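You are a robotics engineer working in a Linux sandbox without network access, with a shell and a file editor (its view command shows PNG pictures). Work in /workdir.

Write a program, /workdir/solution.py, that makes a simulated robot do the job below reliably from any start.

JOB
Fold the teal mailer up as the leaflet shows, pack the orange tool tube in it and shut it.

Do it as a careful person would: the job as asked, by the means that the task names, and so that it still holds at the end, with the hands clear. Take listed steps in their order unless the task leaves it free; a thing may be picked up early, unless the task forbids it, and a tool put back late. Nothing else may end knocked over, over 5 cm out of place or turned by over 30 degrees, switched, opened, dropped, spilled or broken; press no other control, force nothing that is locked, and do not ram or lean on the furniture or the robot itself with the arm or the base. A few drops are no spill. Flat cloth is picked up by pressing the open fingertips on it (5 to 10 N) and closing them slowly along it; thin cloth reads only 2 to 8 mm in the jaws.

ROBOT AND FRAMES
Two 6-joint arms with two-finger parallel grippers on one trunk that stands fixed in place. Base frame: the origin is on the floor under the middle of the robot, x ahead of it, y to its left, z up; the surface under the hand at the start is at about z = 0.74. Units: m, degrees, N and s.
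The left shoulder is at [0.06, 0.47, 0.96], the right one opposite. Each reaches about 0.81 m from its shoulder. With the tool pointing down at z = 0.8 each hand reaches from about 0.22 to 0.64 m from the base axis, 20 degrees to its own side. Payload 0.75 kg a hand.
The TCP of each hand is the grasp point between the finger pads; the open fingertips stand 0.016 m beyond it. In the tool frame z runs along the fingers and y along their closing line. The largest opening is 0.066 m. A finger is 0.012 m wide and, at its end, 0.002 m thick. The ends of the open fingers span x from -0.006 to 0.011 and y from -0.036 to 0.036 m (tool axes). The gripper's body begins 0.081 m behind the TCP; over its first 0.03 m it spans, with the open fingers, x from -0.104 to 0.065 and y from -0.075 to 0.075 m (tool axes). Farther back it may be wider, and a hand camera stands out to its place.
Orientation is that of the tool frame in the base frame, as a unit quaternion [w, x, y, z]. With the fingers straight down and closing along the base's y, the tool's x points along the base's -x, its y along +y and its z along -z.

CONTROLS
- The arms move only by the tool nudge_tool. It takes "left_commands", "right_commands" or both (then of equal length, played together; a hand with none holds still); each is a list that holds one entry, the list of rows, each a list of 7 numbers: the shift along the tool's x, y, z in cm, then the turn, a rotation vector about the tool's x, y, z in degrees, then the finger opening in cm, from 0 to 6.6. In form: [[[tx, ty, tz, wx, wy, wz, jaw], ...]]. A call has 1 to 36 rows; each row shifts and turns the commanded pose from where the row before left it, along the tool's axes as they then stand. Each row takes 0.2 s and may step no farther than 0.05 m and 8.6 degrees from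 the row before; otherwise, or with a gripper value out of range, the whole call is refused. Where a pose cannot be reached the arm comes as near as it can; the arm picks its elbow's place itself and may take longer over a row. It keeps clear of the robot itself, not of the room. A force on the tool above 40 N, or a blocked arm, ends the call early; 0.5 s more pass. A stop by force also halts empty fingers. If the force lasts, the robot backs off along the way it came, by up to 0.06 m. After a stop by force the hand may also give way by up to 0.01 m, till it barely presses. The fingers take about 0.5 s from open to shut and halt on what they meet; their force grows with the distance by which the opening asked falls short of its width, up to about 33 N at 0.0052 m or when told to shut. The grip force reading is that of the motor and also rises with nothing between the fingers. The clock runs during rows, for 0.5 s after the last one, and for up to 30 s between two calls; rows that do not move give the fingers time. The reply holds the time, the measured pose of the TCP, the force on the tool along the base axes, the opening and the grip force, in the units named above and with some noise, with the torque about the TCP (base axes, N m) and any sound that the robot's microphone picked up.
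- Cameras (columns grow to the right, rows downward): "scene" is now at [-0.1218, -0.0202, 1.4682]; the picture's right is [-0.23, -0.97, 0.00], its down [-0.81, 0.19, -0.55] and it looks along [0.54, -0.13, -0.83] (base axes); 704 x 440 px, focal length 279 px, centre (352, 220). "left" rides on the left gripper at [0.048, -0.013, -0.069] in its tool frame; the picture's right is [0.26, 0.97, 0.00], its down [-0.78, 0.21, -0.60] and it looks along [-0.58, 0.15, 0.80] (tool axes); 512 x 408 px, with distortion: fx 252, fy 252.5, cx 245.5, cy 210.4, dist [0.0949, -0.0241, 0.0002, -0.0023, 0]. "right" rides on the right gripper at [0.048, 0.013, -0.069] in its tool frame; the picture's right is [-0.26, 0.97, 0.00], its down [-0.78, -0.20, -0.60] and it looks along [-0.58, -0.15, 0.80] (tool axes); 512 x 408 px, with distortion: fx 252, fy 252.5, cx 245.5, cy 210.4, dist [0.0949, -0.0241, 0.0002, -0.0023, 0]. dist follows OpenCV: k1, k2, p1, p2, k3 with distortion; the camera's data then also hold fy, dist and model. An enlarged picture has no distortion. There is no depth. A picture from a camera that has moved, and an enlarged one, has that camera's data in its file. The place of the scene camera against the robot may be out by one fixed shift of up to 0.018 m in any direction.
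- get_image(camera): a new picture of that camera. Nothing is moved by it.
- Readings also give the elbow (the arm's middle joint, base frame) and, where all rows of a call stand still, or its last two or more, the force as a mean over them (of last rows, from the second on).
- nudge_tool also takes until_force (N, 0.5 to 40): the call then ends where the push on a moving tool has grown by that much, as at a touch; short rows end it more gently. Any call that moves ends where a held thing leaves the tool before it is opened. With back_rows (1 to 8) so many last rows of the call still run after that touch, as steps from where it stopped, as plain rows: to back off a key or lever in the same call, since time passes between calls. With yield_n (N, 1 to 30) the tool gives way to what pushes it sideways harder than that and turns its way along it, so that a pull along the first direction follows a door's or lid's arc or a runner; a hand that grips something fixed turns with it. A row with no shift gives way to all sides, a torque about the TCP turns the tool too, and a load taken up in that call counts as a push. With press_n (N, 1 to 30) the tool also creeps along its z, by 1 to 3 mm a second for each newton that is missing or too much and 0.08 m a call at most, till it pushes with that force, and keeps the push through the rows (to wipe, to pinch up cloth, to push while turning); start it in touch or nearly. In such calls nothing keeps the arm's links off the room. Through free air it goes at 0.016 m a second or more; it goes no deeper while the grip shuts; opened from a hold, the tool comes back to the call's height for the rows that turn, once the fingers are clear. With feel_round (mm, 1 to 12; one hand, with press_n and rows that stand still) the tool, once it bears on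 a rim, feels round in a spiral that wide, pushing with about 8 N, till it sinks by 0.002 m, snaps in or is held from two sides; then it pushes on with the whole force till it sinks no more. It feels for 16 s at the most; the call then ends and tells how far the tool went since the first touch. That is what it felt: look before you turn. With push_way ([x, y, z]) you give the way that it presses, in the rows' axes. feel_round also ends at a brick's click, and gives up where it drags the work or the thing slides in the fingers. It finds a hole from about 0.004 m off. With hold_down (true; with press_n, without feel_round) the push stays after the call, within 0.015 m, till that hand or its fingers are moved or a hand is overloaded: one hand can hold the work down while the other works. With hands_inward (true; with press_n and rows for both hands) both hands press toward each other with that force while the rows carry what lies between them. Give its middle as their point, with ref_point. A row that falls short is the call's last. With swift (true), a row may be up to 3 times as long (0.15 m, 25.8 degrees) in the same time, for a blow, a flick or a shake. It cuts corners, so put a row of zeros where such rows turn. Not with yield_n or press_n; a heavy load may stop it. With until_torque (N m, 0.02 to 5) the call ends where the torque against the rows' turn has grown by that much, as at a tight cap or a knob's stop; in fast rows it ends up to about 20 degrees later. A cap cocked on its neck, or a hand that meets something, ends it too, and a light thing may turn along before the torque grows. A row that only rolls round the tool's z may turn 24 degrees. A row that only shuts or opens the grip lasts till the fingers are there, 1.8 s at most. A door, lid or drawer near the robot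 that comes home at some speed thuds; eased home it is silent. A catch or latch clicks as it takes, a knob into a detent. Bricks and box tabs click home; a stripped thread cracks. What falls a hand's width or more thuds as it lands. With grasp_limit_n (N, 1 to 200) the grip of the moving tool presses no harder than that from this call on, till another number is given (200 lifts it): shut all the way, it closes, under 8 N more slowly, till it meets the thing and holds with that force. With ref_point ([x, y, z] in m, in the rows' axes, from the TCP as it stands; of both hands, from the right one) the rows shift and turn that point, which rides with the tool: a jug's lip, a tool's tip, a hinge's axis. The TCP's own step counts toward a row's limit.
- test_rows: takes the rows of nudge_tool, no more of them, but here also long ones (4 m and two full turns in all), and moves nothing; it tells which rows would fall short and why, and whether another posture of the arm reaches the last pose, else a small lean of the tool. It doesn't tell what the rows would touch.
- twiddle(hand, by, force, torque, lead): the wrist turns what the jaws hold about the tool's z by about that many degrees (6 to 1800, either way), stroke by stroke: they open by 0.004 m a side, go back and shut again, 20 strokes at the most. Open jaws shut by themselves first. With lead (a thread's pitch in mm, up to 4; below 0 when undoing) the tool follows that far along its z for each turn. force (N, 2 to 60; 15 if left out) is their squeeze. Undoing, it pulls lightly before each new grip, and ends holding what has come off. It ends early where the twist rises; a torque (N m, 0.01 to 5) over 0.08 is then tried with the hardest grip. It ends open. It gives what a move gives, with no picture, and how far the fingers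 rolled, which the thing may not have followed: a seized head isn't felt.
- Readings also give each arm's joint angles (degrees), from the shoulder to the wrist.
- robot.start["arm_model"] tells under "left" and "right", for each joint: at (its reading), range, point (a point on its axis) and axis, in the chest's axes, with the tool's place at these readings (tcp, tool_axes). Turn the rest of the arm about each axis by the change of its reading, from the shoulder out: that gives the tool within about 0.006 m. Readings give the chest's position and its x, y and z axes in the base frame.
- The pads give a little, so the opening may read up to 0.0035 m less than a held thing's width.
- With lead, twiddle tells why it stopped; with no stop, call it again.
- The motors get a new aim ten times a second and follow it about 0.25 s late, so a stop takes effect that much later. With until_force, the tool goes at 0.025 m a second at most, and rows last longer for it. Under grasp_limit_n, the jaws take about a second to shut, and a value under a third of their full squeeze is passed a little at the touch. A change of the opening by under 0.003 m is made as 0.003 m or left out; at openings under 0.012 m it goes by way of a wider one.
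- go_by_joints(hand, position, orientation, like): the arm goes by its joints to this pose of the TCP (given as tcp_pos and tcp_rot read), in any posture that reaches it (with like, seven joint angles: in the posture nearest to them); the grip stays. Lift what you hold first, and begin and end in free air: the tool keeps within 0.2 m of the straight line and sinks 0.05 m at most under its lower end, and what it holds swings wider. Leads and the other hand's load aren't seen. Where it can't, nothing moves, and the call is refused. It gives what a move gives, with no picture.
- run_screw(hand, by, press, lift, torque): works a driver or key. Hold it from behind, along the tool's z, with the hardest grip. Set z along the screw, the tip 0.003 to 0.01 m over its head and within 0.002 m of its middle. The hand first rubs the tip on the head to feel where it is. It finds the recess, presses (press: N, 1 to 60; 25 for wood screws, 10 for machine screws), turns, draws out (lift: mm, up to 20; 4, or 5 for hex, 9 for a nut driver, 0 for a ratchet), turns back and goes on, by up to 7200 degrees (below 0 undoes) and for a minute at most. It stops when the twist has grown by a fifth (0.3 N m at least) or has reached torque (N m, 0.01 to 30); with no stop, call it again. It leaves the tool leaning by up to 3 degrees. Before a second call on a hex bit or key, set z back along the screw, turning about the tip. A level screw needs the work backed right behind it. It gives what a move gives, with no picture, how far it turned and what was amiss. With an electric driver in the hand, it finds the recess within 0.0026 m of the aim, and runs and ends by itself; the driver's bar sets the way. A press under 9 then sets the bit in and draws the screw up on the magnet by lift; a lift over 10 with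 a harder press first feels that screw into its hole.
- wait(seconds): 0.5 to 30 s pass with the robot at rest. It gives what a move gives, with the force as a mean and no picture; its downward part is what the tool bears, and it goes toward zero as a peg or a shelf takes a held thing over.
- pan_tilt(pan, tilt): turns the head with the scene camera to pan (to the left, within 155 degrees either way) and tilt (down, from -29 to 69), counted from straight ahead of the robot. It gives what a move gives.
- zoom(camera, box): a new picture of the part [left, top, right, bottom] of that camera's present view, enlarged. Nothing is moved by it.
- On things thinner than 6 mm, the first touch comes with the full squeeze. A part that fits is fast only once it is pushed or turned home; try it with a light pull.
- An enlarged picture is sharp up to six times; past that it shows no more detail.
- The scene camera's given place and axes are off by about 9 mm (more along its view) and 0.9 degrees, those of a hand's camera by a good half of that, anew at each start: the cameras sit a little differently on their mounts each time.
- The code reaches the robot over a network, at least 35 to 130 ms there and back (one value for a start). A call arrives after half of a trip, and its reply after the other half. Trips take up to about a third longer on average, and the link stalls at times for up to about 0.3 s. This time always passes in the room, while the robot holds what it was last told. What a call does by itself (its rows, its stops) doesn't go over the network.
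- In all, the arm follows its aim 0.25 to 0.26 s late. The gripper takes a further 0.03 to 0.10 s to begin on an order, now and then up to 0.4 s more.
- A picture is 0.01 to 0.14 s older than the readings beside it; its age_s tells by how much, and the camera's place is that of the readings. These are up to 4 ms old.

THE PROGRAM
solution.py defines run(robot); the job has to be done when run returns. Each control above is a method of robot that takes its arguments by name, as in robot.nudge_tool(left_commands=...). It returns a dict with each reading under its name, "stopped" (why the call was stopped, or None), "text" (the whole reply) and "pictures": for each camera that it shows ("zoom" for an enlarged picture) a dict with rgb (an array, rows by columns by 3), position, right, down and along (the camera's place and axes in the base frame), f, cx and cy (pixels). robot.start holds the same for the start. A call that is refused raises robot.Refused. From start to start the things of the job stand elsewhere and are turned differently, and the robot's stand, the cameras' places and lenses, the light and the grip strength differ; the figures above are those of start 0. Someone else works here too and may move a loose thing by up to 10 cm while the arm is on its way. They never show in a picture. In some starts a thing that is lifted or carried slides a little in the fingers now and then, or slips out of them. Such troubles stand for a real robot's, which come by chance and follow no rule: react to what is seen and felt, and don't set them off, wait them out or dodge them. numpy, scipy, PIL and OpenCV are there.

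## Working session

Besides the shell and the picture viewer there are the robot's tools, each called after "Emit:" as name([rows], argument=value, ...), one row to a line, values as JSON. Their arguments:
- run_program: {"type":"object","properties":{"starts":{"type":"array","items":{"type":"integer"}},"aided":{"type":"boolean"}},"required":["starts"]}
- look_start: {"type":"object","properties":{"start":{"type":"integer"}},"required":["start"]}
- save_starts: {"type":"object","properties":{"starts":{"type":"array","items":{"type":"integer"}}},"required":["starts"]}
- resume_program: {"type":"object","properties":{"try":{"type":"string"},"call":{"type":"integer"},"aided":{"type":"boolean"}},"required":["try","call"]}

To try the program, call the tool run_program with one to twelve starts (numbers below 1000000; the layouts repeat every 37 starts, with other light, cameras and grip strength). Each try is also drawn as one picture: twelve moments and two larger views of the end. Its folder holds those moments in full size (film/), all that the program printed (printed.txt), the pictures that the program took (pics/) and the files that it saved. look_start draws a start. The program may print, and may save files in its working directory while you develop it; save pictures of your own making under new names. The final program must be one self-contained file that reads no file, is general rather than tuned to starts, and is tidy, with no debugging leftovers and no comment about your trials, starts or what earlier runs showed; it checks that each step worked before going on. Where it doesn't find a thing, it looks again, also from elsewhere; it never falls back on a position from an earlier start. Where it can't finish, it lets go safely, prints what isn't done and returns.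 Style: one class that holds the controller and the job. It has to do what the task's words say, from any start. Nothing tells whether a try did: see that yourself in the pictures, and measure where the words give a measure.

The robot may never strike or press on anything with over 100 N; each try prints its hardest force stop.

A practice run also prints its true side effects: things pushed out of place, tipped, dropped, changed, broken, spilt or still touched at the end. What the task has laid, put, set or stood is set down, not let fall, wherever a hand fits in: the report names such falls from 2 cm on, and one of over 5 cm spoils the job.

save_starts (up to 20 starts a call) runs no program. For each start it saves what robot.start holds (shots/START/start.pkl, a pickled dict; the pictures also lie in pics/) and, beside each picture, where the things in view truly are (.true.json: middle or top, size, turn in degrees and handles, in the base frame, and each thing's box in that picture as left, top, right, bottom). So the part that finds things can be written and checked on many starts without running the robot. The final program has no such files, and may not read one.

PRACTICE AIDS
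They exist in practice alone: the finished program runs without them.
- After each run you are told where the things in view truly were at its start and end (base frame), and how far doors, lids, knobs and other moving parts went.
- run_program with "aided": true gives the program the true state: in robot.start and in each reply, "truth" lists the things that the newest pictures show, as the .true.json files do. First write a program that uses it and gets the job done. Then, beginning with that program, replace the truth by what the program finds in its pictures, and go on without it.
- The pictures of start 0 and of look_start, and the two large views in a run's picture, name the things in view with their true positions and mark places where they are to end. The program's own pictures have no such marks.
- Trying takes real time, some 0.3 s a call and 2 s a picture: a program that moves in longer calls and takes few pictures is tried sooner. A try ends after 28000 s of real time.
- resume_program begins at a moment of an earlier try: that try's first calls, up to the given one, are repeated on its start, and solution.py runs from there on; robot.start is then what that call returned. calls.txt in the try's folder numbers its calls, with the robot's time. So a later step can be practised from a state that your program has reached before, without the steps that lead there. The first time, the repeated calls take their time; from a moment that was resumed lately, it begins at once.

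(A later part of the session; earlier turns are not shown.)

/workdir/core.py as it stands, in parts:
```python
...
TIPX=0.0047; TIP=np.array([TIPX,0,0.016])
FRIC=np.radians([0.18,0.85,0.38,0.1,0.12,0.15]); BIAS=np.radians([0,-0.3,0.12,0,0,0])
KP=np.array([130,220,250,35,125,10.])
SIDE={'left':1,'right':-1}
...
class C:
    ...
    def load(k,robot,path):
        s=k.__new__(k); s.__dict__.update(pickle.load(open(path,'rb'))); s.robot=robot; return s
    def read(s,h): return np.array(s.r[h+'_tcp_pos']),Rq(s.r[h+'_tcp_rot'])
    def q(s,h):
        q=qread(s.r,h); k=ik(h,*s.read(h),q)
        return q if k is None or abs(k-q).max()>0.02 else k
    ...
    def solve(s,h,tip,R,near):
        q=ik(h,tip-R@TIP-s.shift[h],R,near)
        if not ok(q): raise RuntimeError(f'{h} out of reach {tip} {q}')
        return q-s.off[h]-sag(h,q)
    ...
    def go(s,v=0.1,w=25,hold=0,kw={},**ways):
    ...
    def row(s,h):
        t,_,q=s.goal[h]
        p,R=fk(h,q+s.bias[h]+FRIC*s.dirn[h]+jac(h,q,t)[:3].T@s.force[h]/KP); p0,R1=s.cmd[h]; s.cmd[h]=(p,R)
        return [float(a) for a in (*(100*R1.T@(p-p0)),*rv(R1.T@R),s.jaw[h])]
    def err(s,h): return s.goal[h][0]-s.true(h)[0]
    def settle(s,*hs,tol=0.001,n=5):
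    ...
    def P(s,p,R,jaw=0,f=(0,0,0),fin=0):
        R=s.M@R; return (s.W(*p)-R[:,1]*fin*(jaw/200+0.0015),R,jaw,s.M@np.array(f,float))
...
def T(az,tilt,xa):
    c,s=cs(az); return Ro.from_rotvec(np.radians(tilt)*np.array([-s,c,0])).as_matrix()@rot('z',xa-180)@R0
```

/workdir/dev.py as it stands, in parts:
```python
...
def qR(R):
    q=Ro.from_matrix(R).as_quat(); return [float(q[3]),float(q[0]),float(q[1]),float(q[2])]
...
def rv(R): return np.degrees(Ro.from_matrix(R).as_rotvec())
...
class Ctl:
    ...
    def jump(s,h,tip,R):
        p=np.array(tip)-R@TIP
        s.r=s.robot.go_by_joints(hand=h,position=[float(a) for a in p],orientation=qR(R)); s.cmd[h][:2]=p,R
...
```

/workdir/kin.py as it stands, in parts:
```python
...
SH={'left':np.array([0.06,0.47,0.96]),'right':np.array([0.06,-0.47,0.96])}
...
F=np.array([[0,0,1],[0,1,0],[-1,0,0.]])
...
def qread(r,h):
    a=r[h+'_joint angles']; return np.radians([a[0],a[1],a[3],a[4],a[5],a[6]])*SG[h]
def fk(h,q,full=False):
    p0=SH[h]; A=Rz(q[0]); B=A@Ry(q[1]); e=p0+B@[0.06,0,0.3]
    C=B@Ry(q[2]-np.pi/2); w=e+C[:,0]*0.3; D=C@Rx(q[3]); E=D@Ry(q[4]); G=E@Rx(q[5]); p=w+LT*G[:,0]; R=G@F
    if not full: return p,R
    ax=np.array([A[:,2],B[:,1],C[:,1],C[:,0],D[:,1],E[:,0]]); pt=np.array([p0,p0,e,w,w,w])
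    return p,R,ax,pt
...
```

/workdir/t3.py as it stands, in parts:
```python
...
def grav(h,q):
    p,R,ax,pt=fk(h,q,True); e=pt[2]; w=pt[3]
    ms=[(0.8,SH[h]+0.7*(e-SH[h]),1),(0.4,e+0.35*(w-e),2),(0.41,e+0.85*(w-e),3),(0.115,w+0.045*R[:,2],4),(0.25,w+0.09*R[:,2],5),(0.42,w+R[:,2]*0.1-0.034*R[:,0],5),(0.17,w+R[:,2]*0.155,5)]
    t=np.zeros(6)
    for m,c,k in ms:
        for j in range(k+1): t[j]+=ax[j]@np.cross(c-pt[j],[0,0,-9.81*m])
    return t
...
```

Emit:
run_program(starts=[18,1,4])

```text
start 18: the program ran to its end; ended at 208 s after 127 calls; force stops 0; side effects: none; picture: runs/019_start18/film.png
truly, at the start (base frame, m): teal mailer middle [0.322, -0.048, 0.741], turned -89.0 degrees; orange tool tube middle [0.538, 0.152, 0.753], turned -7.0 degrees; teal mailer inside top [0.326, -0.048, 0.743], turned -89.0 degrees; teal mailer right back ear middle [0.406, -0.161, 0.741], turned to 0.0 degrees (shut 90.0, open 0.0); teal mailer right wall top middle [0.325, -0.198, 0.741], turned to 0.0 degrees (shut 90.0, open 0.0); teal mailer right outer wall middle [0.325, -0.168, 0.741], turned to -0.0 degrees (shut 90.0, open 0.0); teal mailer right inner wall middle [0.326, -0.228, 0.741], turned to 0.0 degrees (shut 90.0, open 0.0); teal mailer left wall top middle [0.319, 0.101, 0.741], turned to 0.0 degrees (shut 90.0, open 0.0); teal mailer left inner wall middle [0.319, 0.131, 0.741], turned to 0.0 degrees (shut 90.0, open 0.0); teal mailer left outer wall middle [0.32, 0.072, 0.741], turned to -0.0 degrees (shut 90.0, open 0.0); teal mailer right lid wing middle [0.49, -0.146, 0.741], turned to 0.0 degrees (shut 90.0, open 0.0); teal mailer right front ear middle [0.243, -0.165, 0.741], turned to -0.0 degrees (shut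 90.0, open 0.0); teal mailer left back ear middle [0.402, 0.068, 0.741], turned to 0.0 degrees (shut 90.0, open 0.0); teal mailer back wall middle [0.406, -0.047, 0.741], turned to -0.0 degrees (shut 90.0, open 0.0); teal mailer left front ear middle [0.238, 0.065, 0.741], turned to -0.0 degrees (shut 90.0, open 0.0); teal mailer lid middle [0.487, -0.045, 0.741], turned to -0.0 degrees (shut 90.0, open 0.0)
truly, at the end (base frame, m): teal mailer middle [0.322, -0.048, 0.741], turned -89.0 degrees; orange tool tube middle [0.538, 0.152, 0.753], turned -7.0 degrees; teal mailer inside top [0.326, -0.048, 0.743], turned -89.0 degrees; teal mailer left lid wing middle [0.486, 0.056, 0.741], turned to 0.0 degrees (shut 90.0, open 0.0); teal mailer right lid wing middle [0.49, -0.146, 0.741], turned to 0.0 degrees (shut 90.0, open 0.0); teal mailer lid middle [0.487, -0.045, 0.741], turned to -0.0 degrees (shut 90.0, open 0.0); teal mailer left back ear middle [0.402, 0.068, 0.741], turned to 0.0 degrees (shut 90.0, open 0.0); teal mailer right back ear middle [0.406, -0.161, 0.741], turned to 0.0 degrees (shut 90.0, open 0.0); teal mailer tuck flap middle [0.565, -0.044, 0.741], turned to -0.0 degrees (shut 90.0, open 0.0); teal mailer back wall middle [0.406, -0.047, 0.741], turned to -0.0 degrees (shut 90.0, open 0.0); teal mailer left wall top middle [0.319, 0.101, 0.741], turned to 0.0 degrees (shut 90.0, open 0.0); teal mailer left inner wall middle [0.319, 0.131, 0.741], turned to 0.0 degrees (shut 90.0, open 0.0); teal mailer left outer wall middle [0.32, 0.072, 0.741], turned to -0.0 degrees (shut 90.0, open 0.0); teal mailer right outer wall middle [0.325, -0.168, 0.741], turned to -0.0 degrees (shut 90.0, open 0.0); teal mailer right wall top middle [0.325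, -0.198, 0.741], turned to 0.0 degrees (shut 90.0, open 0.0); teal mailer right inner wall middle [0.326, -0.228, 0.741], turned to 0.0 degrees (shut 90.0, open 0.0)
truly, parts that move: teal mailer right back ear turns from 90 (shut) to 0 (open) degrees: 0 at the start, 0 to 0 on the way, 0 at the end; teal mailer right wall top turns from 90 (shut) to 0 (open) degrees: 0 at the start, 0 to 0 on the way, 0 at the end; teal mailer right outer wall turns from 90 (shut) to 0 (open) degrees: -0 at the start, -0 to -0 on the way, -0 at the end; teal mailer right inner wall turns from 90 (shut) to 0 (open) degrees: 0 at the start, 0 to 0 on the way, 0 at the end; teal mailer left wall top turns from 90 (shut) to 0 (open) degrees: 0 at the start, 0 to 0 on the way, 0 at the end; teal mailer left inner wall turns from 90 (shut) to 0 (open) degrees: 0 at the start, 0 to 0 on the way, 0 at the end; teal mailer left outer wall turns from 90 (shut) to 0 (open) degrees: -0 at the start, -0 to -0 on the way, -0 at the end; teal mailer right lid wing turns from 90 (shut) to 0 (open) degrees: 0 at the start, 0 to 0 on the way, 0 at the end
OFF left [-0.2  0.3  6.2]
OFF right [2.3 0.8 6.4]
OFF left [2.8 0.5 6. ]
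OFF right [3.  0.2 5.5]
OFF right [2.3 1.  6.6]
OFF right [1.6 0.3 6.7]
OFF right [2.8 0.3 5.7]
OFF right [ 4.7 -1.4  4.5]
OFF left [ 1.9 -1.3  5.6]
OFF right [ 0.6 -0.7  6.9]
OFF left [ 0.5 -1.1  8.2]
OFF right [ 0.3 -0.1  6.5]
OFF left [0.  1.2 6.8]
OFF right [0.2 0.7 6. ]

start 1: the program ran to its end; ended at 208 s after 127 calls; force stops 0; side effects: none; picture: runs/019_start1/film.png
truly, at the start (base frame, m): teal mailer middle [0.359, -0.017, 0.741], turned -93.0 degrees; orange tool tube middle [0.469, 0.235, 0.753], turned -21.0 degrees; teal mailer inside top [0.363, -0.017, 0.743], turned -93.0 degrees; teal mailer front wall middle [0.277, -0.013, 0.741], turned to 0.0 degrees (shut 90.0, open 0.0); teal mailer right front ear middle [0.272, -0.127, 0.741], turned to -0.0 degrees (shut 90.0, open 0.0); teal mailer right outer wall middle [0.353, -0.136, 0.741], turned to -0.0 degrees (shut 90.0, open 0.0); teal mailer right wall top middle [0.352, -0.166, 0.741], turned to 0.0 degrees (shut 90.0, open 0.0); teal mailer right inner wall middle [0.35, -0.196, 0.741], turned to 0.0 degrees (shut 90.0, open 0.0); teal mailer left front ear middle [0.283, 0.102, 0.741], turned to -0.0 degrees (shut 90.0, open 0.0); teal mailer right back ear middle [0.435, -0.135, 0.741], turned to 0.0 degrees (shut 90.0, open 0.0); teal mailer back wall middle [0.442, -0.021, 0.741], turned to -0.0 degrees (shut 90.0, open 0.0); teal mailer left inner wall middle [0.368, 0.162, 0.741], turned to 0.0 degrees (shut 90.0, open 0.0); teal mailer left wall top middle [0.367, 0.133, 0.741], turned to 0.0 degrees (shut 90.0, open 0.0); teal mailer left outer wall middle [0.365, 0.103, 0.741], turned to -0.0 degrees (shut 90.0, open 0.0); teal mailer left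 back ear middle [0.446, 0.094, 0.741], turned to 0.0 degrees (shut 90.0, open 0.0); red hose plug middle [0.284, -0.319, 0.747], turned 0.0 degrees
truly, at the end (base frame, m): teal mailer middle [0.359, -0.017, 0.741], turned -93.0 degrees; orange tool tube middle [0.469, 0.235, 0.753], turned -21.0 degrees; teal mailer inside top [0.363, -0.017, 0.743], turned -93.0 degrees; teal mailer right lid wing middle [0.52, -0.126, 0.741], turned to 0.0 degrees (shut 90.0, open 0.0); teal mailer left back ear middle [0.446, 0.094, 0.741], turned to 0.0 degrees (shut 90.0, open 0.0); teal mailer left lid wing middle [0.53, 0.076, 0.741], turned to 0.0 degrees (shut 90.0, open 0.0); teal mailer right back ear middle [0.435, -0.135, 0.741], turned to 0.0 degrees (shut 90.0, open 0.0); teal mailer lid middle [0.523, -0.025, 0.741], turned to -0.0 degrees (shut 90.0, open 0.0); teal mailer back wall middle [0.442, -0.021, 0.741], turned to -0.0 degrees (shut 90.0, open 0.0); teal mailer left wall top middle [0.367, 0.133, 0.741], turned to 0.0 degrees (shut 90.0, open 0.0); teal mailer left outer wall middle [0.365, 0.103, 0.741], turned to -0.0 degrees (shut 90.0, open 0.0); teal mailer left inner wall middle [0.368, 0.162, 0.741], turned to 0.0 degrees (shut 90.0, open 0.0); teal mailer right outer wall middle [0.353, -0.136, 0.741], turned to -0.0 degrees (shut 90.0, open 0.0); teal mailer tuck flap middle [0.601, -0.028, 0.741], turned to -0.0 degrees (shut 90.0, open 0.0); teal mailer right wall top middle [0.352, -0.166, 0.741], turned to 0.0 degrees (shut 90.0, open 0.0); teal mailer right inner wall middle [0.35, -0.196, 0.741], turned to 0.0 degrees (shut 90.0, open 0.0)
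truly, parts that move: teal mailer front wall turns from 90 (shut) to 0 (open) degrees: 0 at the start, 0 to 0 on the way, 0 at the end; teal mailer right front ear turns from 90 (shut) to 0 (open) degrees: -0 at the start, -0 to -0 on the way, -0 at the end; teal mailer right outer wall turns from 90 (shut) to 0 (open) degrees: -0 at the start, -0 to -0 on the way, -0 at the end; teal mailer right wall top turns from 90 (shut) to 0 (open) degrees: 0 at the start, 0 to 0 on the way, 0 at the end; teal mailer right inner wall turns from 90 (shut) to 0 (open) degrees: 0 at the start, 0 to 0 on the way, 0 at the end; teal mailer left front ear turns from 90 (shut) to 0 (open) degrees: -0 at the start, -0 to -0 on the way, -0 at the end; teal mailer right back ear turns from 90 (shut) to 0 (open) degrees: 0 at the start, 0 to 0 on the way, 0 at the end; teal mailer back wall turns from 90 (shut) to 0 (open) degrees: -0 at the start, -0 to -0 on the way, -0 at the end
OFF left [2.6 0.5 6.4]
OFF left [0.3 1.6 7.2]
OFF right [ 1.3 -0.8  5.9]
OFF right [ 1.8 -0.5  6.7]
OFF left [2.6 2.1 7.1]
OFF right [ 3.6 -1.1  6.3]
OFF left [ 2.1 -0.2  7.8]
OFF right [2.5 0.4 5.8]
OFF left [0.3 0.3 6.8]
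OFF right [ 2.2 -1.8  6.6]
OFF left [0.  0.2 7.3]
OFF right [1.2 0.6 7.3]
OFF left [-0.3  1.   6.7]
OFF left [2.  0.7 8.2]
OFF right [ 2.  -0.3  6.2]
OFF left [0.2 0.6 7.2]
OFF left [-0.2  0.4  6. ]
OFF right [ 0.4 -0.4  7. ]
OFF left [ 0.5  0.2 10. ]
OFF right [0.7 0.1 8.2]
OFF left [3.2 1.5 7.5]
OFF right [ 1.  -0.   8.1]

start 4: the program ran to its end; ended at 213 s after 127 calls; force stops 0; side effects: none; picture: runs/019_start4/film.png
truly, at the start (base frame, m): teal mailer middle [0.338, -0.158, 0.741], turned -99.0 degrees; orange tool tube middle [0.588, 0.007, 0.753], turned 170.0 degrees; teal mailer inside top [0.342, -0.158, 0.743], turned -99.0 degrees; drilled hub middle [0.439, 0.588, 0.754], turned -110.0 degrees; pin block middle [0.478, 0.485, 0.752], turned -90.0 degrees; studded hub middle [0.457, 0.867, 0.764], turned -76.0 degrees; teal mailer right outer wall middle [0.319, -0.276, 0.741], turned to -0.0 degrees (shut 90.0, open 0.0); teal mailer right wall top middle [0.315, -0.306, 0.741], turned to 0.0 degrees (shut 90.0, open 0.0); teal mailer right back ear middle [0.401, -0.284, 0.741], turned to 0.0 degrees (shut 90.0, open 0.0); teal mailer right inner wall middle [0.31, -0.335, 0.741], turned to 0.0 degrees (shut 90.0, open 0.0); teal mailer right front ear middle [0.24, -0.258, 0.741], turned to -0.0 degrees (shut 90.0, open 0.0); teal mailer back wall middle [0.421, -0.171, 0.741], turned to -0.0 degrees (shut 90.0, open 0.0); teal mailer front wall middle [0.257, -0.145, 0.741], turned to 0.0 degrees (shut 90.0, open 0.0); teal mailer right lid wing middle [0.486, -0.284, 0.741], turned to 0.0 degrees (shut 90.0, open 0.0); bushed flex ring middle [0.568, 0.855, 0.746], turned -65.0 degrees; teal mailer lid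 middle [0.501, -0.184, 0.741], turned to -0.0 degrees (shut 90.0, open 0.0)
truly, at the end (base frame, m): teal mailer middle [0.338, -0.158, 0.741], turned -99.0 degrees; orange tool tube middle [0.588, 0.007, 0.753], turned 170.0 degrees; teal mailer inside top [0.342, -0.158, 0.743], turned -99.0 degrees; teal mailer left lid wing middle [0.518, -0.084, 0.741], turned to 0.0 degrees (shut 90.0, open 0.0); teal mailer lid middle [0.501, -0.184, 0.741], turned to -0.0 degrees (shut 90.0, open 0.0); teal mailer left back ear middle [0.437, -0.058, 0.741], turned to 0.0 degrees (shut 90.0, open 0.0); teal mailer back wall middle [0.421, -0.171, 0.741], turned to -0.0 degrees (shut 90.0, open 0.0); teal mailer tuck flap middle [0.578, -0.196, 0.741], turned to -0.0 degrees (shut 90.0, open 0.0); teal mailer left inner wall middle [0.367, 0.019, 0.741], turned to 0.0 degrees (shut 90.0, open 0.0); teal mailer left outer wall middle [0.357, -0.039, 0.741], turned to -0.0 degrees (shut 90.0, open 0.0); teal mailer left wall top middle [0.362, -0.01, 0.741], turned to 0.0 degrees (shut 90.0, open 0.0); teal mailer right lid wing middle [0.486, -0.284, 0.741], turned to 0.0 degrees (shut 90.0, open 0.0); teal mailer right back ear middle [0.401, -0.284, 0.741], turned to 0.0 degrees (shut 90.0, open 0.0); teal mailer left front ear middle [0.276, -0.032, 0.741], turned to -0.0 degrees (shut 90.0, open 0.0); teal mailer right outer wall middle [0.319, -0.276, 0.741], turned to -0.0 degrees (shut 90.0, open 0.0); teal mailer front wall middle [0.257, -0.145, 0.741], turned to 0.0 degrees (shut 90.0, open 0.0)
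truly, parts that move: teal mailer right outer wall turns from 90 (shut) to 0 (open) degrees: -0 at the start, -0 to -0 on the way, -0 at the end; teal mailer right wall top turns from 90 (shut) to 0 (open) degrees: 0 at the start, 0 to 0 on the way, 0 at the end; teal mailer right back ear turns from 90 (shut) to 0 (open) degrees: 0 at the start, 0 to 0 on the way, 0 at the end; teal mailer right inner wall turns from 90 (shut) to 0 (open) degrees: 0 at the start, 0 to 0 on the way, 0 at the end; teal mailer right front ear turns from 90 (shut) to 0 (open) degrees: -0 at the start, -0 to -0 on the way, -0 at the end; teal mailer back wall turns from 90 (shut) to 0 (open) degrees: -0 at the start, -0 to -0 on the way, -0 at the end; teal mailer front wall turns from 90 (shut) to 0 (open) degrees: 0 at the start, 0 to 0 on the way, 0 at the end; teal mailer right lid wing turns from 90 (shut) to 0 (open) degrees: 0 at the start, 0 to 0 on the way, 0 at the end
 -3.1  7.5]
OFF left [-1.  -4.5  7.4]
OFF left [ 0.2 -3.   7.2]
OFF left [-1.3 -2.7  8. ]
OFF left [ 0.4 -4.   8.7]
OFF left [-0.8 -2.8  8.1]
OFF left [-0.7 -3.5  8.6]
OFF left [-1.9 -3.9  6. ]
OFF left [-0.4 -2.8  7.3]
OFF left [-1.3 -3.6  6.1]
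OFF left [-0.9 -3.   7.8]
OFF left [-1.  -2.2  8.3]
OFF left [ 0.9 -0.9  9.4]
OFF left [-0.7 -0.6  8.7]
OFF left [ 0.6 -0.1  8.5]
OFF left [-0.2 -0.1  7.7]
OFF left [-0.9 -0.4  7.1]
OFF left [ 1.1 -1.4  6.7]
OFF left [-0.  -0.8  8.3]
OFF left [-0.3 -2.2  8.6]
OFF left [ 0.9 -1.6  8.7]
OFF left [ 0.1 -1.7  6.7]
OFF left [ 1.  -0.9  8.2]
OFF left [-0.9 -1.9  7.1]
OFF left [-0.9 -3.1  7.5]
OFF left [ 0.  -2.6  8.7]
OFF left [ 1.4 -3.1 12.9]
OFF right [1.6 1.1 9. ]
OFF left [ 0.5 -2.4  8. ]
OFF left [ 0.2 -3.3  7.1]
OFF left [-0.  -1.8  9. ]
OFF left [-0.4 -1.  14.2]
OFF right [1.6 0.1 8.9]
OFF left [-0.6 -3.2 10.8]
OFF right [1.8 0.3 8.8]
OFF left [-0.5 -2.3  7.5]
OFF left [-1.  -2.5  7.8]
OFF left [ 0.8 -3.2 13.7]
OFF right [ 0.8 -0.3  9.7]
OFF left [ 0.4 -3.4 14. ]
OFF right [1.4 1.3 8.6]
OFF left [-0.3 -2.5  9.2]
OFF left [ 0.1 -2.5 12.4]
OFF right [1.8 0.6 7.2]
OFF left [-0.3 -2.2  8.1]
OFF left [ 0.9 -1.8  7.5]
OFF left [-0.5 -2.1  7.4]
OFF left [-0.3 -3.2  8.7]
OFF left [ 1.3 -3.   8.2]
OFF left [ 0.3 -2.2  8. ]
OFF left [-1.2 -3.5  8.7]
OFF left [-1.4 -3.   8.3]
OFF left [ 0.5 -1.7  8.6]
OFF left [-0.6 -2.1  8.1]
OFF left [-0.  -2.1  7.7]
OFF left [ 0.8 -2.4  8.6]
OFF left [-0.4 -3.1  8.2]
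OFF left [ 0.1 -2.4  7.6]
OFF left [-0.2 -2.7  8.3]
OFF left [ 0.8 -0.9  8.9]
OFF left [-0.7 -3.   8.2]
OFF left [-0.9 -1.5 11.5]
OFF right [ 0.9 -0.2  6.2]
OFF left [-1.6 -0.9  8.5]
OFF left [-1.7  1.2 12.3]
OFF right [-1.5 -0.9  7.4]
OFF left [ 0.7 -1.8 12. ]
OFF right [-0.2  0.7  6.5]
OFF left [-0.6 -2.3  7.9]
OFF left [ 0.5 -0.6  8.9]
OFF left [-0.3 -2.7 12.6]
OFF right [ 1.3 -0.6  6.3]
OFF left [-1.7  0.  11.7]
OFF left [-0.4 -3.1  7.3]
OFF left [ 0.5 -3.6  8.4]
OFF left [-0.3 -1.5  9.5]
OFF left [ 0.1 -2.  13. ]
OFF right [0.3 0.5 6.1]
OFF left [-0.1 -2.8  9. ]
OFF left [ 1.1 -1.9  9.6]
OFF left [ 1.1 -2.2 13.6]
OFF right [ 0.1 -0.   8.5]
OFF left [ 1.3 -2.7 10.4]
OFF left [-0.3 -1.8 10.5]
OFF left [-0.6 -2.   7.9]
OFF left [ 0.9 -2.8 13.9]
OFF right [ 0.  -0.7  8. ]
OFF left [-0.9 -3.8  9.4]
OFF left [ 0.  -2.2 13.9]
OFF right [1.2 0.7 9.4]
OFF left [ 1.7 -2.4  9.1]
OFF left [ 0.6 -1.3 10.3]
OFF left [ 1.1 -2.9 16.8]
OFF right [-0.5  1.5  9.3]
OFF left [-0.8 -4.3  9. ]
OFF left [ 1.3 -1.7 15. ]
OFF right [0.2 1.5 9. ]
```

```bash
cd /workdir && cat > t8.py <<'E'
from t3 import grav; from dev import *; from kin import *
import matplotlib; matplotlib.use('Agg'); import matplotlib.pyplot as plt
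fig,ax=plt.subplots(3,6,figsize=(18,8)); k=0
for s in(18,1,4):
  log=pickle.load(open(f'runs/019_start{s}/log.pkl','rb'))
  for h in('left','right'):
    L=[e for e in log if e[0]==h]; q0,q,qc=[np.array([e[i] for e in L]) for i in(1,2,3)]; G=np.array([grav(h,a) for a in q]); e=np.degrees(qc-q); dq=np.degrees(q-q0)
    out=[]
    for j in range(6):
        m=abs(dq[:,j])>0.5; d=np.sign(dq[m,j]); g=G[m,j]; A=np.c_[np.ones(m.sum()),d,g-g.mean(),d*(abs(g)-abs(g).mean())]; x=np.linalg.lstsq(A,e[m,j],rcond=None)[0]
        out.append(f'{x.round(2)} {(e[m,j]-A@x).std():.2f}')
        if j in(1,2): ax[j-1,k].scatter(g,e[m,j],c=d,s=9,cmap='bwr')
        if j==1: ax[2,k].scatter(np.degrees(q[m,j]),e[m,j],c=d,s=9,cmap='bwr')
    print(s,h,*out[:3]); print('     ',*out[3:]); k+=1
plt.tight_layout(); plt.savefig('m.png',dpi=70)
E
python t8.py
```

```text
Traceback (most recent call last):
  File "/workdir/t8.py", line 2, in <module>
    import matplotlib; matplotlib.use('Agg'); import matplotlib.pyplot as plt
    ^^^^^^^^^^^^^^^^^
ModuleNotFoundError: No module named 'matplotlib'
```

```bash
cd /workdir && cat > plot.py <<'E'
import numpy as np, cv2
def scat(x,y,c=None,W=260,H=220,title=''):
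    im=np.full((H,W,3),255,'u1'); x=np.array(x,float); y=np.array(y,float); c=np.zeros(len(x)) if c is None else c
    for a,b,k in zip((x-x.min())/(np.ptp(x)+1e-9),(y-y.min())/(np.ptp(y)+1e-9),c): cv2.circle(im,(int(10+a*(W-20)),int(H-20-b*(H-40))),2,(0,0,255) if k>0 else (255,0,0),-1)
    cv2.putText(im,f'{title} y {y.min():.2f}..{y.max():.2f}',(4,12),0,0.4,(0,0,0)); cv2.putText(im,f'x {x.min():.1f}..{x.max():.1f}',(4,H-4),0,0.4,(0,0,0)); return im
E
python - <<'E'
s=open('/workdir/t8.py').read()
s=s.replace("import matplotlib; matplotlib.use('Agg'); import matplotlib.pyplot as plt\nfig,ax=plt.subplots(3,6,figsize=(18,8)); k=0","from plot import *\nax=[[],[],[]]; k=0")
s=s.replace("ax[j-1,k].scatter(g,e[m,j],c=d,s=9,cmap='bwr')","ax[j-1].append(scat(g,e[m,j],d))").replace("ax[2,k].scatter(np.degrees(q[m,j]),e[m,j],c=d,s=9,cmap='bwr')","ax[2].append(scat(np.degrees(q[m,j]),e[m,j],d))").replace("plt.tight_layout(); plt.savefig('m.png',dpi=70)","cv2.imwrite('m.png',np.vstack([np.hstack(a) for a in ax]))")
open('/workdir/t8.py','w').write(s)
E
python t8.py
```

```text
18 left [0.04 0.15 0.   0.  ] 0.18 [-0.32  1.02 -0.16  0.07] 0.18 [-0.02  0.4   0.12 -0.08] 0.28
      [0.19 0.16 1.17 0.05] 0.33 [ 0.04  0.17 -0.11 -0.15] 0.26 [ 0.03  0.17  2.5  -0.53] 0.40
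18 right [0.05 0.2  0.   0.  ] 0.14 [-0.34  0.93 -0.15  0.06] 0.22 [-0.21  0.38  0.07  0.05] 0.31
      [-0.28  0.19  0.93  0.03] 0.30 [0.04 0.2  0.63 0.3 ] 0.27 [ 0.33  0.17  7.17 -1.28] 0.40
1 left [0.08 0.17 0.   0.  ] 0.17 [-0.53  1.06 -0.15  0.09] 0.18 [0.08 0.5  0.04 0.02] 0.24
      [-0.08  0.17  0.82  0.23] 0.35 [-0.02  0.22 -0.49 -0.08] 0.23 [ 0.26  0.23 -0.07 -0.76] 0.39
1 right [0.17 0.16 0.   0.  ] 0.15 [-0.43  0.98 -0.15  0.09] 0.22 [-0.17  0.38  0.13 -0.07] 0.29
      [-0.92  0.19  0.97  0.36] 0.43 [-0.08  0.23  1.02  0.42] 0.28 [ 0.84  0.17  9.12 -0.94] 0.50
4 left [0.25 0.11 0.   0.  ] 0.14 [-1.11  1.04 -0.11  0.07] 0.24 [-0.04  0.44  0.18 -0.02] 0.20
      [-1.34  0.15  0.57  0.  ] 0.36 [ 0.35  0.18 -1.31  0.08] 0.35 [ 0.85  0.2   1.95 -2.22] 0.41
4 right [0.02 0.13 0.   0.  ] 0.13 [-0.55  1.05 -0.11  0.08] 0.20 [-0.22  0.38 -0.18  0.08] 0.23
      [-0.32  0.1   1.26  0.45] 0.44 [0.27 0.16 0.45 0.35] 0.23 [ 0.38  0.11 12.48 -2.44] 0.46
```

View /workdir/m.png

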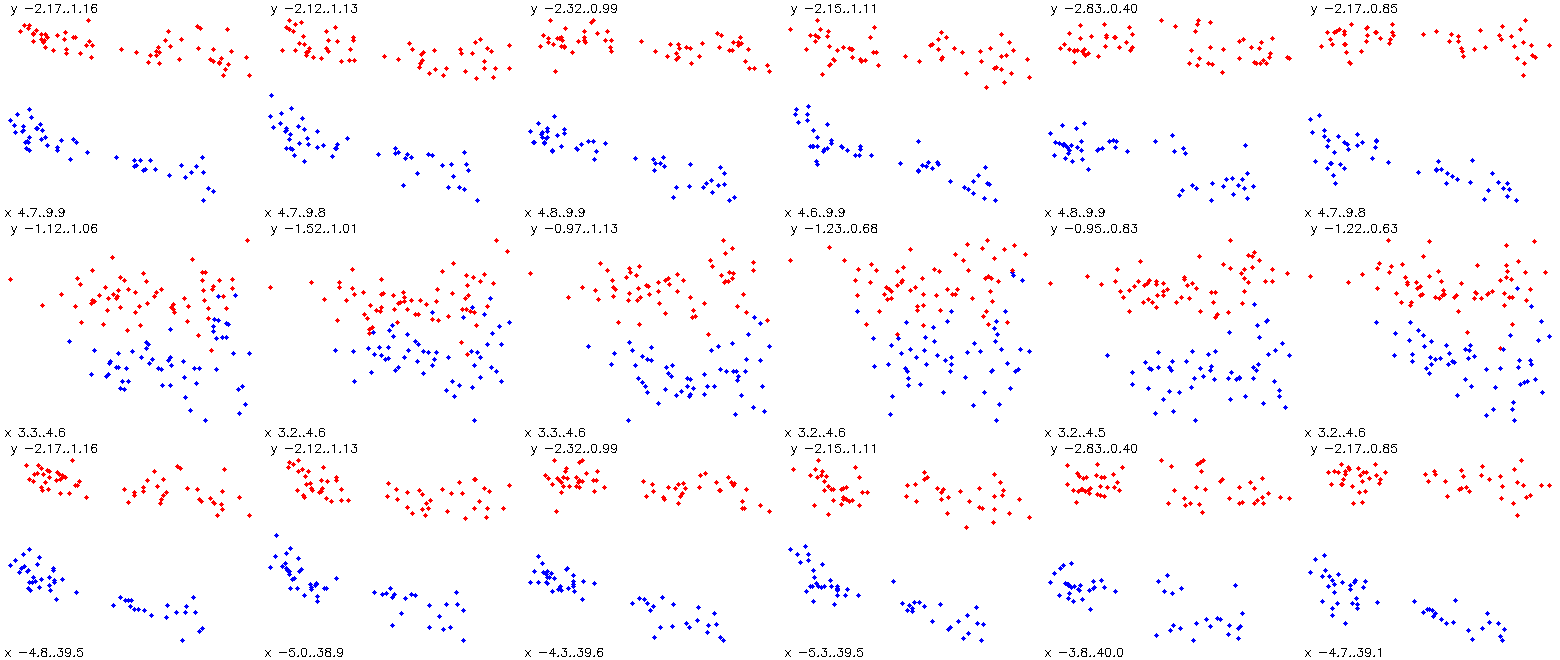

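```bash
cd /workdir && cat > solution.py <<'E'
import sys; sys.path.insert(0,'/workdir')
from core import *
def run(robot):
    c=C(robot); log=[]; cmd={}
    Q={'left':np.radians([-55,20,85,-10,60,-30.]),'right':np.radians([55,20,85,10,60,30.])}
    for h in SIDE:
        cmd[h]=fk(h,Q[h]); c.r=robot.go_by_joints(hand=h,position=list(map(float,cmd[h][0])),orientation=qR(cmd[h][1]))
    def to(d,n,hold,tag):
        a={}
        for h in SIDE:
            rows=[]
            for k in range(n+hold):
                if k<n: Q[h]=Q[h]+np.radians(d)/n
                p,R=fk(h,Q[h]); p0,R1=cmd[h]; cmd[h]=(p,R); rows.append([float(x) for x in(*(100*R1.T@(p-p0)),*rv(R1.T@R),0)])
            a[h+'_commands']=[rows]
        c.r=robot.nudge_tool(**a)
        log.append((tag,{h:(Q[h].copy(),c.q(h),qread(c.r,h)) for h in SIDE}))
    d=np.array([1,-1,-1,1,1,1.])
    for k in range(5):
        to(4*d,4,1,'up'); to(-4*d,4,1,'dn')
    for k in range(25): to(0.4*d,1,0,'step')
    for k in range(4): to(0*d,1,0,'still')
    for k in range(25): to(-0.4*d,3,2,'back')
    pickle.dump(log,open('log.pkl','wb'))
E
```

```text
(no output)
```

Emit:
run_program(starts=[4])

```text
start 4: the program crashed; ended at 3 s after 2 calls; force stops 0; side effects: none; picture: runs/020_start4/film.png
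truly, at the start (base frame, m): teal mailer middle [0.338, -0.158, 0.741], turned -99.0 degrees; orange tool tube middle [0.588, 0.007, 0.753], turned 170.0 degrees; teal mailer inside top [0.342, -0.158, 0.743], turned -99.0 degrees; drilled hub middle [0.439, 0.588, 0.754], turned -110.0 degrees; pin block middle [0.478, 0.485, 0.752], turned -90.0 degrees; studded hub middle [0.457, 0.867, 0.764], turned -76.0 degrees; teal mailer right outer wall middle [0.319, -0.276, 0.741], turned to -0.0 degrees (shut 90.0, open 0.0); teal mailer right wall top middle [0.315, -0.306, 0.741], turned to 0.0 degrees (shut 90.0, open 0.0); teal mailer right back ear middle [0.401, -0.284, 0.741], turned to 0.0 degrees (shut 90.0, open 0.0); teal mailer right inner wall middle [0.31, -0.335, 0.741], turned to 0.0 degrees (shut 90.0, open 0.0); teal mailer right front ear middle [0.24, -0.258, 0.741], turned to -0.0 degrees (shut 90.0, open 0.0); teal mailer back wall middle [0.421, -0.171, 0.741], turned to -0.0 degrees (shut 90.0, open 0.0); teal mailer front wall middle [0.257, -0.145, 0.741], turned to 0.0 degrees (shut 90.0, open 0.0); teal mailer right lid wing middle [0.486, -0.284, 0.741], turned to 0.0 degrees (shut 90.0, open 0.0); bushed flex ring middle [0.568, 0.855, 0.746], turned -65.0 degrees; teal mailer lid middle [0.501, -0.184, 0.741], turned to -0.0 degrees (shut 90.0, open 0.0)
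truly, at the end (base frame, m): teal mailer middle [0.338, -0.158, 0.741], turned -99.0 degrees; orange tool tube middle [0.588, 0.007, 0.753], turned 170.0 degrees; teal mailer inside top [0.342, -0.158, 0.743], turned -99.0 degrees; teal mailer left inner wall middle [0.367, 0.019, 0.741], turned to 0.0 degrees (shut 90.0, open 0.0); teal mailer left wall top middle [0.362, -0.01, 0.741], turned to 0.0 degrees (shut 90.0, open 0.0); teal mailer left front ear middle [0.276, -0.032, 0.741], turned to -0.0 degrees (shut 90.0, open 0.0); teal mailer left outer wall middle [0.357, -0.039, 0.741], turned to -0.0 degrees (shut 90.0, open 0.0); teal mailer left back ear middle [0.437, -0.058, 0.741], turned to 0.0 degrees (shut 90.0, open 0.0); teal mailer front wall middle [0.257, -0.145, 0.741], turned to 0.0 degrees (shut 90.0, open 0.0); teal mailer left lid wing middle [0.518, -0.084, 0.741], turned to 0.0 degrees (shut 90.0, open 0.0); teal mailer back wall middle [0.421, -0.171, 0.741], turned to -0.0 degrees (shut 90.0, open 0.0); teal mailer right outer wall middle [0.319, -0.276, 0.741], turned to -0.0 degrees (shut 90.0, open 0.0); teal mailer right wall top middle [0.315, -0.306, 0.741], turned to 0.0 degrees (shut 90.0, open 0.0); teal mailer right back ear middle [0.401, -0.284, 0.741], turned to 0.0 degrees (shut 90.0, open 0.0); teal mailer right inner wall middle [0.31, -0.335, 0.741], turned to 0.0 degrees (shut 90.0, open 0.0); teal mailer right front ear middle [0.24, -0.258, 0.741], turned to -0.0 degrees (shut 90.0, open 0.0)
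truly, parts that move: teal mailer right outer wall turns from 90 (shut) to 0 (open) degrees: -0 at the start, -0 to -0 on the way, -0 at the end; teal mailer right wall top turns from 90 (shut) to 0 (open) degrees: 0 at the start, 0 to 0 on the way, 0 at the end; teal mailer right back ear turns from 90 (shut) to 0 (open) degrees: 0 at the start, 0 to 0 on the way, 0 at the end; teal mailer right inner wall turns from 90 (shut) to 0 (open) degrees: 0 at the start, 0 to 0 on the way, 0 at the end; teal mailer right front ear turns from 90 (shut) to 0 (open) degrees: -0 at the start, -0 to -0 on the way, -0 at the end; teal mailer back wall turns from 90 (shut) to 0 (open) degrees: -0 at the start, -0 to -0 on the way, -0 at the end; teal mailer front wall turns from 90 (shut) to 0 (open) degrees: 0 at the start, 0 to 0 on the way, 0 at the end; teal mailer right lid wing turns from 90 (shut) to 0 (open) degrees: 0 at the start, 0 to 0 on the way, 0 at the end
Traceback (most recent call last):
  File "solution.py", line 7, in run
    cmd[h]=fk(h,Q[h]); c.r=robot.go_by_joints(hand=h,position=list(map(float,cmd[h][0])),orientation=qR(cmd[h][1]))
                           ~~~~~~~~~~~~~~~~~~^^^^^^^^^^^^^^^^^^^^^^^^^^^^^^^^^^^^^^^^^^^^^^^^^^^^^^^^^^^^^^^^^^^^^^
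Refused: it found no way there; nothing moved
```

```bash
cd /workdir && python -c "
from dev import *
log=pickle.load(open('runs/020_start4/log.pkl','rb'))
np.set_printoptions(formatter={'float':lambda x:'%5.2f'%x})
for i,(t,d) in enumerate(log):
    if i<27 or 34<i<50: print(t,*[np.degrees(d[h][0]-d[h][1]) for h in d])
"
```

```text
Traceback (most recent call last):
  File "<string>", line 3, in <module>
    log=pickle.load(open('runs/020_start4/log.pkl','rb'))
                    ~~~~^^^^^^^^^^^^^^^^^^^^^^^^^^^^^^^^
FileNotFoundError: [Errno 2] No such file or directory: 'runs/020_start4/log.pkl'
```

```bash
cd /workdir && sed -i 's/\[-55,20,85/[-25,15,80/; s/\[55,20,85/[20,15,80/' solution.py
```

```text
(no output)
```

Emit:
run_program(starts=[4])

```text
start 4: the program ran to its end; ended at 83 s after 66 calls; force stops 0; side effects: none; picture: runs/021_start4/film.png
truly, at the start (base frame, m): teal mailer middle [0.338, -0.158, 0.741], turned -99.0 degrees; orange tool tube middle [0.588, 0.007, 0.753], turned 170.0 degrees; teal mailer inside top [0.342, -0.158, 0.743], turned -99.0 degrees; drilled hub middle [0.439, 0.588, 0.754], turned -110.0 degrees; pin block middle [0.478, 0.485, 0.752], turned -90.0 degrees; studded hub middle [0.457, 0.867, 0.764], turned -76.0 degrees; teal mailer right outer wall middle [0.319, -0.276, 0.741], turned to -0.0 degrees (shut 90.0, open 0.0); teal mailer right wall top middle [0.315, -0.306, 0.741], turned to 0.0 degrees (shut 90.0, open 0.0); teal mailer right back ear middle [0.401, -0.284, 0.741], turned to 0.0 degrees (shut 90.0, open 0.0); teal mailer right inner wall middle [0.31, -0.335, 0.741], turned to 0.0 degrees (shut 90.0, open 0.0); teal mailer right front ear middle [0.24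, -0.258, 0.741], turned to -0.0 degrees (shut 90.0, open 0.0); teal mailer back wall middle [0.421, -0.171, 0.741], turned to -0.0 degrees (shut 90.0, open 0.0); teal mailer front wall middle [0.257, -0.145, 0.741], turned to 0.0 degrees (shut 90.0, open 0.0); teal mailer right lid wing middle [0.486, -0.284, 0.741], turned to 0.0 degrees (shut 90.0, open 0.0); bushed flex ring middle [0.568, 0.855, 0.746], turned -65.0 degrees; teal mailer lid middle [0.501, -0.184, 0.741], turned to -0.0 degrees (shut 90.0, open 0.0)
truly, at the end (base frame, m): teal mailer middle [0.338, -0.158, 0.741], turned -99.0 degrees; orange tool tube middle [0.588, 0.007, 0.753], turned 170.0 degrees; teal mailer inside top [0.342, -0.158, 0.743], turned -99.0 degrees; teal mailer right lid wing middle [0.486, -0.284, 0.741], turned to 0.0 degrees (shut 90.0, open 0.0); teal mailer tuck flap middle [0.578, -0.196, 0.741], turned to -0.0 degrees (shut 90.0, open 0.0); teal mailer lid middle [0.501, -0.184, 0.741], turned to -0.0 degrees (shut 90.0, open 0.0); teal mailer right back ear middle [0.401, -0.284, 0.741], turned to 0.0 degrees (shut 90.0, open 0.0); teal mailer back wall middle [0.421, -0.171, 0.741], turned to -0.0 degrees (shut 90.0, open 0.0); teal mailer left lid wing middle [0.518, -0.084, 0.741], turned to 0.0 degrees (shut 90.0, open 0.0); leaflet middle [0.812, -0.14, 0.873], turned -87.0 degrees; teal mailer right outer wall middle [0.319, -0.276, 0.741], turned to -0.0 degrees (shut 90.0, open 0.0); teal mailer right wall top middle [0.315, -0.306, 0.741], turned to 0.0 degrees (shut 90.0, open 0.0); teal mailer left back ear middle [0.437, -0.058, 0.741], turned to 0.0 degrees (shut 90.0, open 0.0); teal mailer right inner wall middle [0.31, -0.335, 0.741], turned to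 0.0 degrees (shut 90.0, open 0.0); pin block middle [0.478, 0.485, 0.752], turned -90.0 degrees; teal mailer left inner wall middle [0.367, 0.019, 0.741], turned to 0.0 degrees (shut 90.0, open 0.0)
truly, parts that move: teal mailer right outer wall turns from 90 (shut) to 0 (open) degrees: -0 at the start, -0 to -0 on the way, -0 at the end; teal mailer right wall top turns from 90 (shut) to 0 (open) degrees: 0 at the start, 0 to 0 on the way, 0 at the end; teal mailer right back ear turns from 90 (shut) to 0 (open) degrees: 0 at the start, 0 to 0 on the way, 0 at the end; teal mailer right inner wall turns from 90 (shut) to 0 (open) degrees: 0 at the start, 0 to 0 on the way, 0 at the end; teal mailer right front ear turns from 90 (shut) to 0 (open) degrees: -0 at the start, -0 to -0 on the way, -0 at the end; teal mailer back wall turns from 90 (shut) to 0 (open) degrees: -0 at the start, -0 to -0 on the way, -0 at the end; teal mailer front wall turns from 90 (shut) to 0 (open) degrees: 0 at the start, 0 to 0 on the way, 0 at the end; teal mailer right lid wing turns from 90 (shut) to 0 (open) degrees: 0 at the start, 0 to 0 on the way, 0 at the end
```

```bash
cd /workdir && python -c "
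from dev import *
log=pickle.load(open('runs/021_start4/log.pkl','rb'))
np.set_printoptions(formatter={'float':lambda x:'%5.2f'%x})
for i,(t,d) in enumerate(log):
    if i<24 or 34<i<50: print(t,*[np.degrees(d[h][0]-d[h][1]) for h in d])
"
```

```text
up [-0.08 -2.28 -0.79  0.16  0.01 -0.15] [ 0.07 -2.35 -0.70  0.22 -0.03 -0.03]
dn [-0.10 -0.30  0.20 -0.08 -0.52 -0.24] [-0.06 -0.32  0.51  0.01 -0.71 -0.14]
up [ 0.18 -2.13 -1.17 -0.08  0.23  0.15] [ 0.01 -2.27 -0.71  0.45 -0.03 -0.26]
dn [-0.15 -0.36  0.59 -0.14 -0.75 -0.22] [-0.27 -0.15  0.08  0.11 -0.39 -0.45]
up [-0.08 -2.58 -0.50  0.06 -0.13 -0.00] [ 0.08 -2.06 -1.24  0.52  0.29 -0.02]
dn [-0.20 -0.16  0.22 -0.14 -0.46 -0.30] [ 0.07 -0.13 -0.07 -0.21 -0.28  0.12]
up [-0.10 -2.60 -0.63  0.24 -0.04 -0.08] [ 0.13 -2.26 -0.96  0.39  0.26  0.05]
dn [-0.36 -0.09 -0.39  0.21 -0.12 -0.65] [-0.03  0.05 -0.17 -0.39 -0.25  0.06]
up [ 0.12 -2.34 -0.69  0.07 -0.10  0.20] [ 0.07 -2.33 -0.84  0.10  0.05 -0.21]
dn [-0.47 -0.44  0.27  0.39 -0.51 -0.76] [-0.22  0.13 -0.50 -0.16  0.08 -0.14]
step [-0.13 -0.82 -0.21  0.37 -0.01 -0.30] [ 0.15 -0.32 -0.57  0.16 -0.09  0.05]
step [-0.12 -1.30 -0.46  0.26 -0.31 -0.20] [ 0.05 -0.73 -0.78  0.45  0.02 -0.16]
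step [ 0.03 -1.70 -0.66  0.07  0.06  0.14] [ 0.15 -1.16 -0.86  0.11  0.05  0.09]
step [-0.11 -2.04 -0.61  0.38 -0.14  0.11] [-0.05 -1.58 -0.66  0.41 -0.03 -0.30]
step [ 0.10 -2.39 -0.87  0.14  0.11  0.42] [ 0.14 -1.96 -0.48  0.15 -0.35  0.06]
step [ 0.11 -2.46 -0.62 -0.01 -0.02 -0.03] [ 0.21 -2.39 -0.33  0.34 -0.44 -0.04]
step [-0.00 -2.75 -0.15  0.09 -0.59  0.18] [ 0.26 -2.36 -0.70 -0.12  0.08  0.30]
step [-0.05 -2.58 -0.48  0.11 -0.23  0.17] [ 0.09 -2.53 -0.53  0.55 -0.12 -0.21]
step [-0.06 -2.51 -0.63  0.28 -0.01  0.15] [ 0.20 -2.50 -0.59  0.22 -0.01  0.18]
step [-0.13 -2.26 -0.99  0.39  0.21  0.08] [ 0.22 -2.51 -0.68  0.19  0.15  0.17]
step [-0.06 -2.28 -0.94  0.28  0.33  0.10] [ 0.31 -2.54 -0.54  0.14  0.07  0.30]
step [ 0.12 -2.30 -0.93 -0.13  0.21  0.41] [ 0.18 -2.50 -0.44  0.36 -0.02  0.01]
step [-0.05 -2.29 -1.06  0.21  0.35  0.17] [ 0.39 -2.63 -0.32  0.02 -0.40  0.28]
step [ 0.13 -2.27 -1.04 -0.16  0.18  0.33] [ 0.09 -2.73 -0.03  0.44 -0.52 -0.24]
still [-0.08 -2.01 -0.97  0.24  0.17 -0.09] [ 0.14 -1.98 -0.54  0.27  0.02 -0.03]
still [-0.15 -1.92 -1.03  0.39  0.29 -0.29] [ 0.12 -1.98 -0.50  0.28 -0.01 -0.06]
still [-0.17 -1.90 -1.02  0.40  0.26 -0.31] [ 0.12 -1.99 -0.47  0.29 -0.03 -0.07]
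still [-0.19 -1.91 -0.93  0.41  0.18 -0.32] [ 0.11 -1.98 -0.45  0.30 -0.07 -0.09]
back [-0.12 -1.43 -0.58 -0.21 -0.08 -0.12] [ 0.07 -1.55 -0.12 -0.28 -0.24  0.17]
back [ 0.02 -1.05 -0.15 -0.55 -0.23  0.14] [-0.07 -1.07 -0.12  0.20 -0.20 -0.25]
back [-0.24 -0.64  0.01  0.24 -0.22 -0.10] [-0.05 -0.72  0.19  0.08 -0.46 -0.08]
back [-0.08 -0.26 -0.27 -0.18 -0.03  0.04] [ 0.03 -0.30 -0.26 -0.04  0.01 -0.10]
back [-0.08 -0.19  0.01 -0.17 -0.38 -0.01] [-0.05 -0.34  0.18  0.11 -0.43  0.09]
back [-0.07 -0.09 -0.27 -0.15 -0.19 -0.07] [-0.03 -0.12 -0.09 -0.11 -0.09 -0.01]
back [-0.03 -0.28 -0.12 -0.43 -0.20  0.16] [-0.17 -0.24  0.06  0.09 -0.19 -0.15]
back [-0.25 -0.18 -0.13  0.15 -0.14 -0.46] [-0.05 -0.43 -0.12 -0.03 -0.43  0.05]
back [-0.27 -0.30 -0.01 -0.08 -0.32 -0.18] [ 0.01 -0.04 -0.29 -0.12 -0.06  0.14]
back [ 0.00 -0.41  0.07 -0.42 -0.30  0.16] [-0.17 -0.34 -0.05  0.13 -0.29 -0.19]
back [ 0.11 -0.42  0.17 -0.44 -0.32  0.28] [-0.08 -0.10 -0.23 -0.13  0.02  0.09]
```

```bash
cd /workdir
python - <<'E'
s=open('core.py').read()
s=s.replace("FRIC=np.radians([0.18,0.85,0.38,0.1,0.12,0.15]); BIAS=np.radians([0,-0.3,0.12,0,0,0])","""BIAS=np.zeros(6)
def lead(h,q,dirn):
    p,R,ax,pt=fk(h,q,True); o=np.cross(ax[1],[0,0,1]); e=pt[2]-SH[h]; w=pt[3]-SH[h]
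    g=9.81*o@(0.88*e+1.44*w+0.103*R[:,2]-0.014*R[:,0])
    return np.radians(np.array([-0.02,-0.175*g,-0.35,0.05,-0.17,-0.08])+dirn*[0.12,0.52+0.075*g,0.42,0.15,0.18,0.15])""")
s=s.replace("q+s.bias[h]+FRIC*s.dirn[h]+","q+s.bias[h]+lead(h,q,s.dirn[h])+")
s=s.replace("    def err(s,h)","""    def jump(s,h,way):
        t,R=way[:2]; q=s.solve(h,t,R,np.array([0,0.5,1.3,0,1,0])); s.dirn[h]=np.sign(q-s.q(h)); s.goal[h]=(t,R,q); s.force[h]=np.zeros(3); s.row(h); p,R=s.cmd[h]
        s.r=s.robot.go_by_joints(hand=h,position=list(map(float,p)),orientation=qR(R))
    def err(s,h)""")
open('core.py','w').write(s)
s=open('runs/017_start18/solution.py').read()
s=s.replace("c.go(left=[P((U,30,150),RL)],right=[F(E-20,100,25)]); print(c.r['text'])","c.jump('right',F(E-20,150,25)); c.jump('left',P((U,30,150),RL))")
open('solution.py','w').write(s)
E
python -c "
from core import *; from t3 import grav
for q in([0,.2,1.4,0,1,0],[1,.7,1.2,.3,1,.3],[1,-.05,1.6,.3,.7,.3]):
    q=np.array(q); print(grav('right',q)[1],np.degrees(lead('right',q,np.zeros(6)))[1]/-0.175)"
```

```text
7.552659014428037 7.56947450185246
9.836581370006467 9.829855477744879
6.088908779631096 6.12794989751853
```

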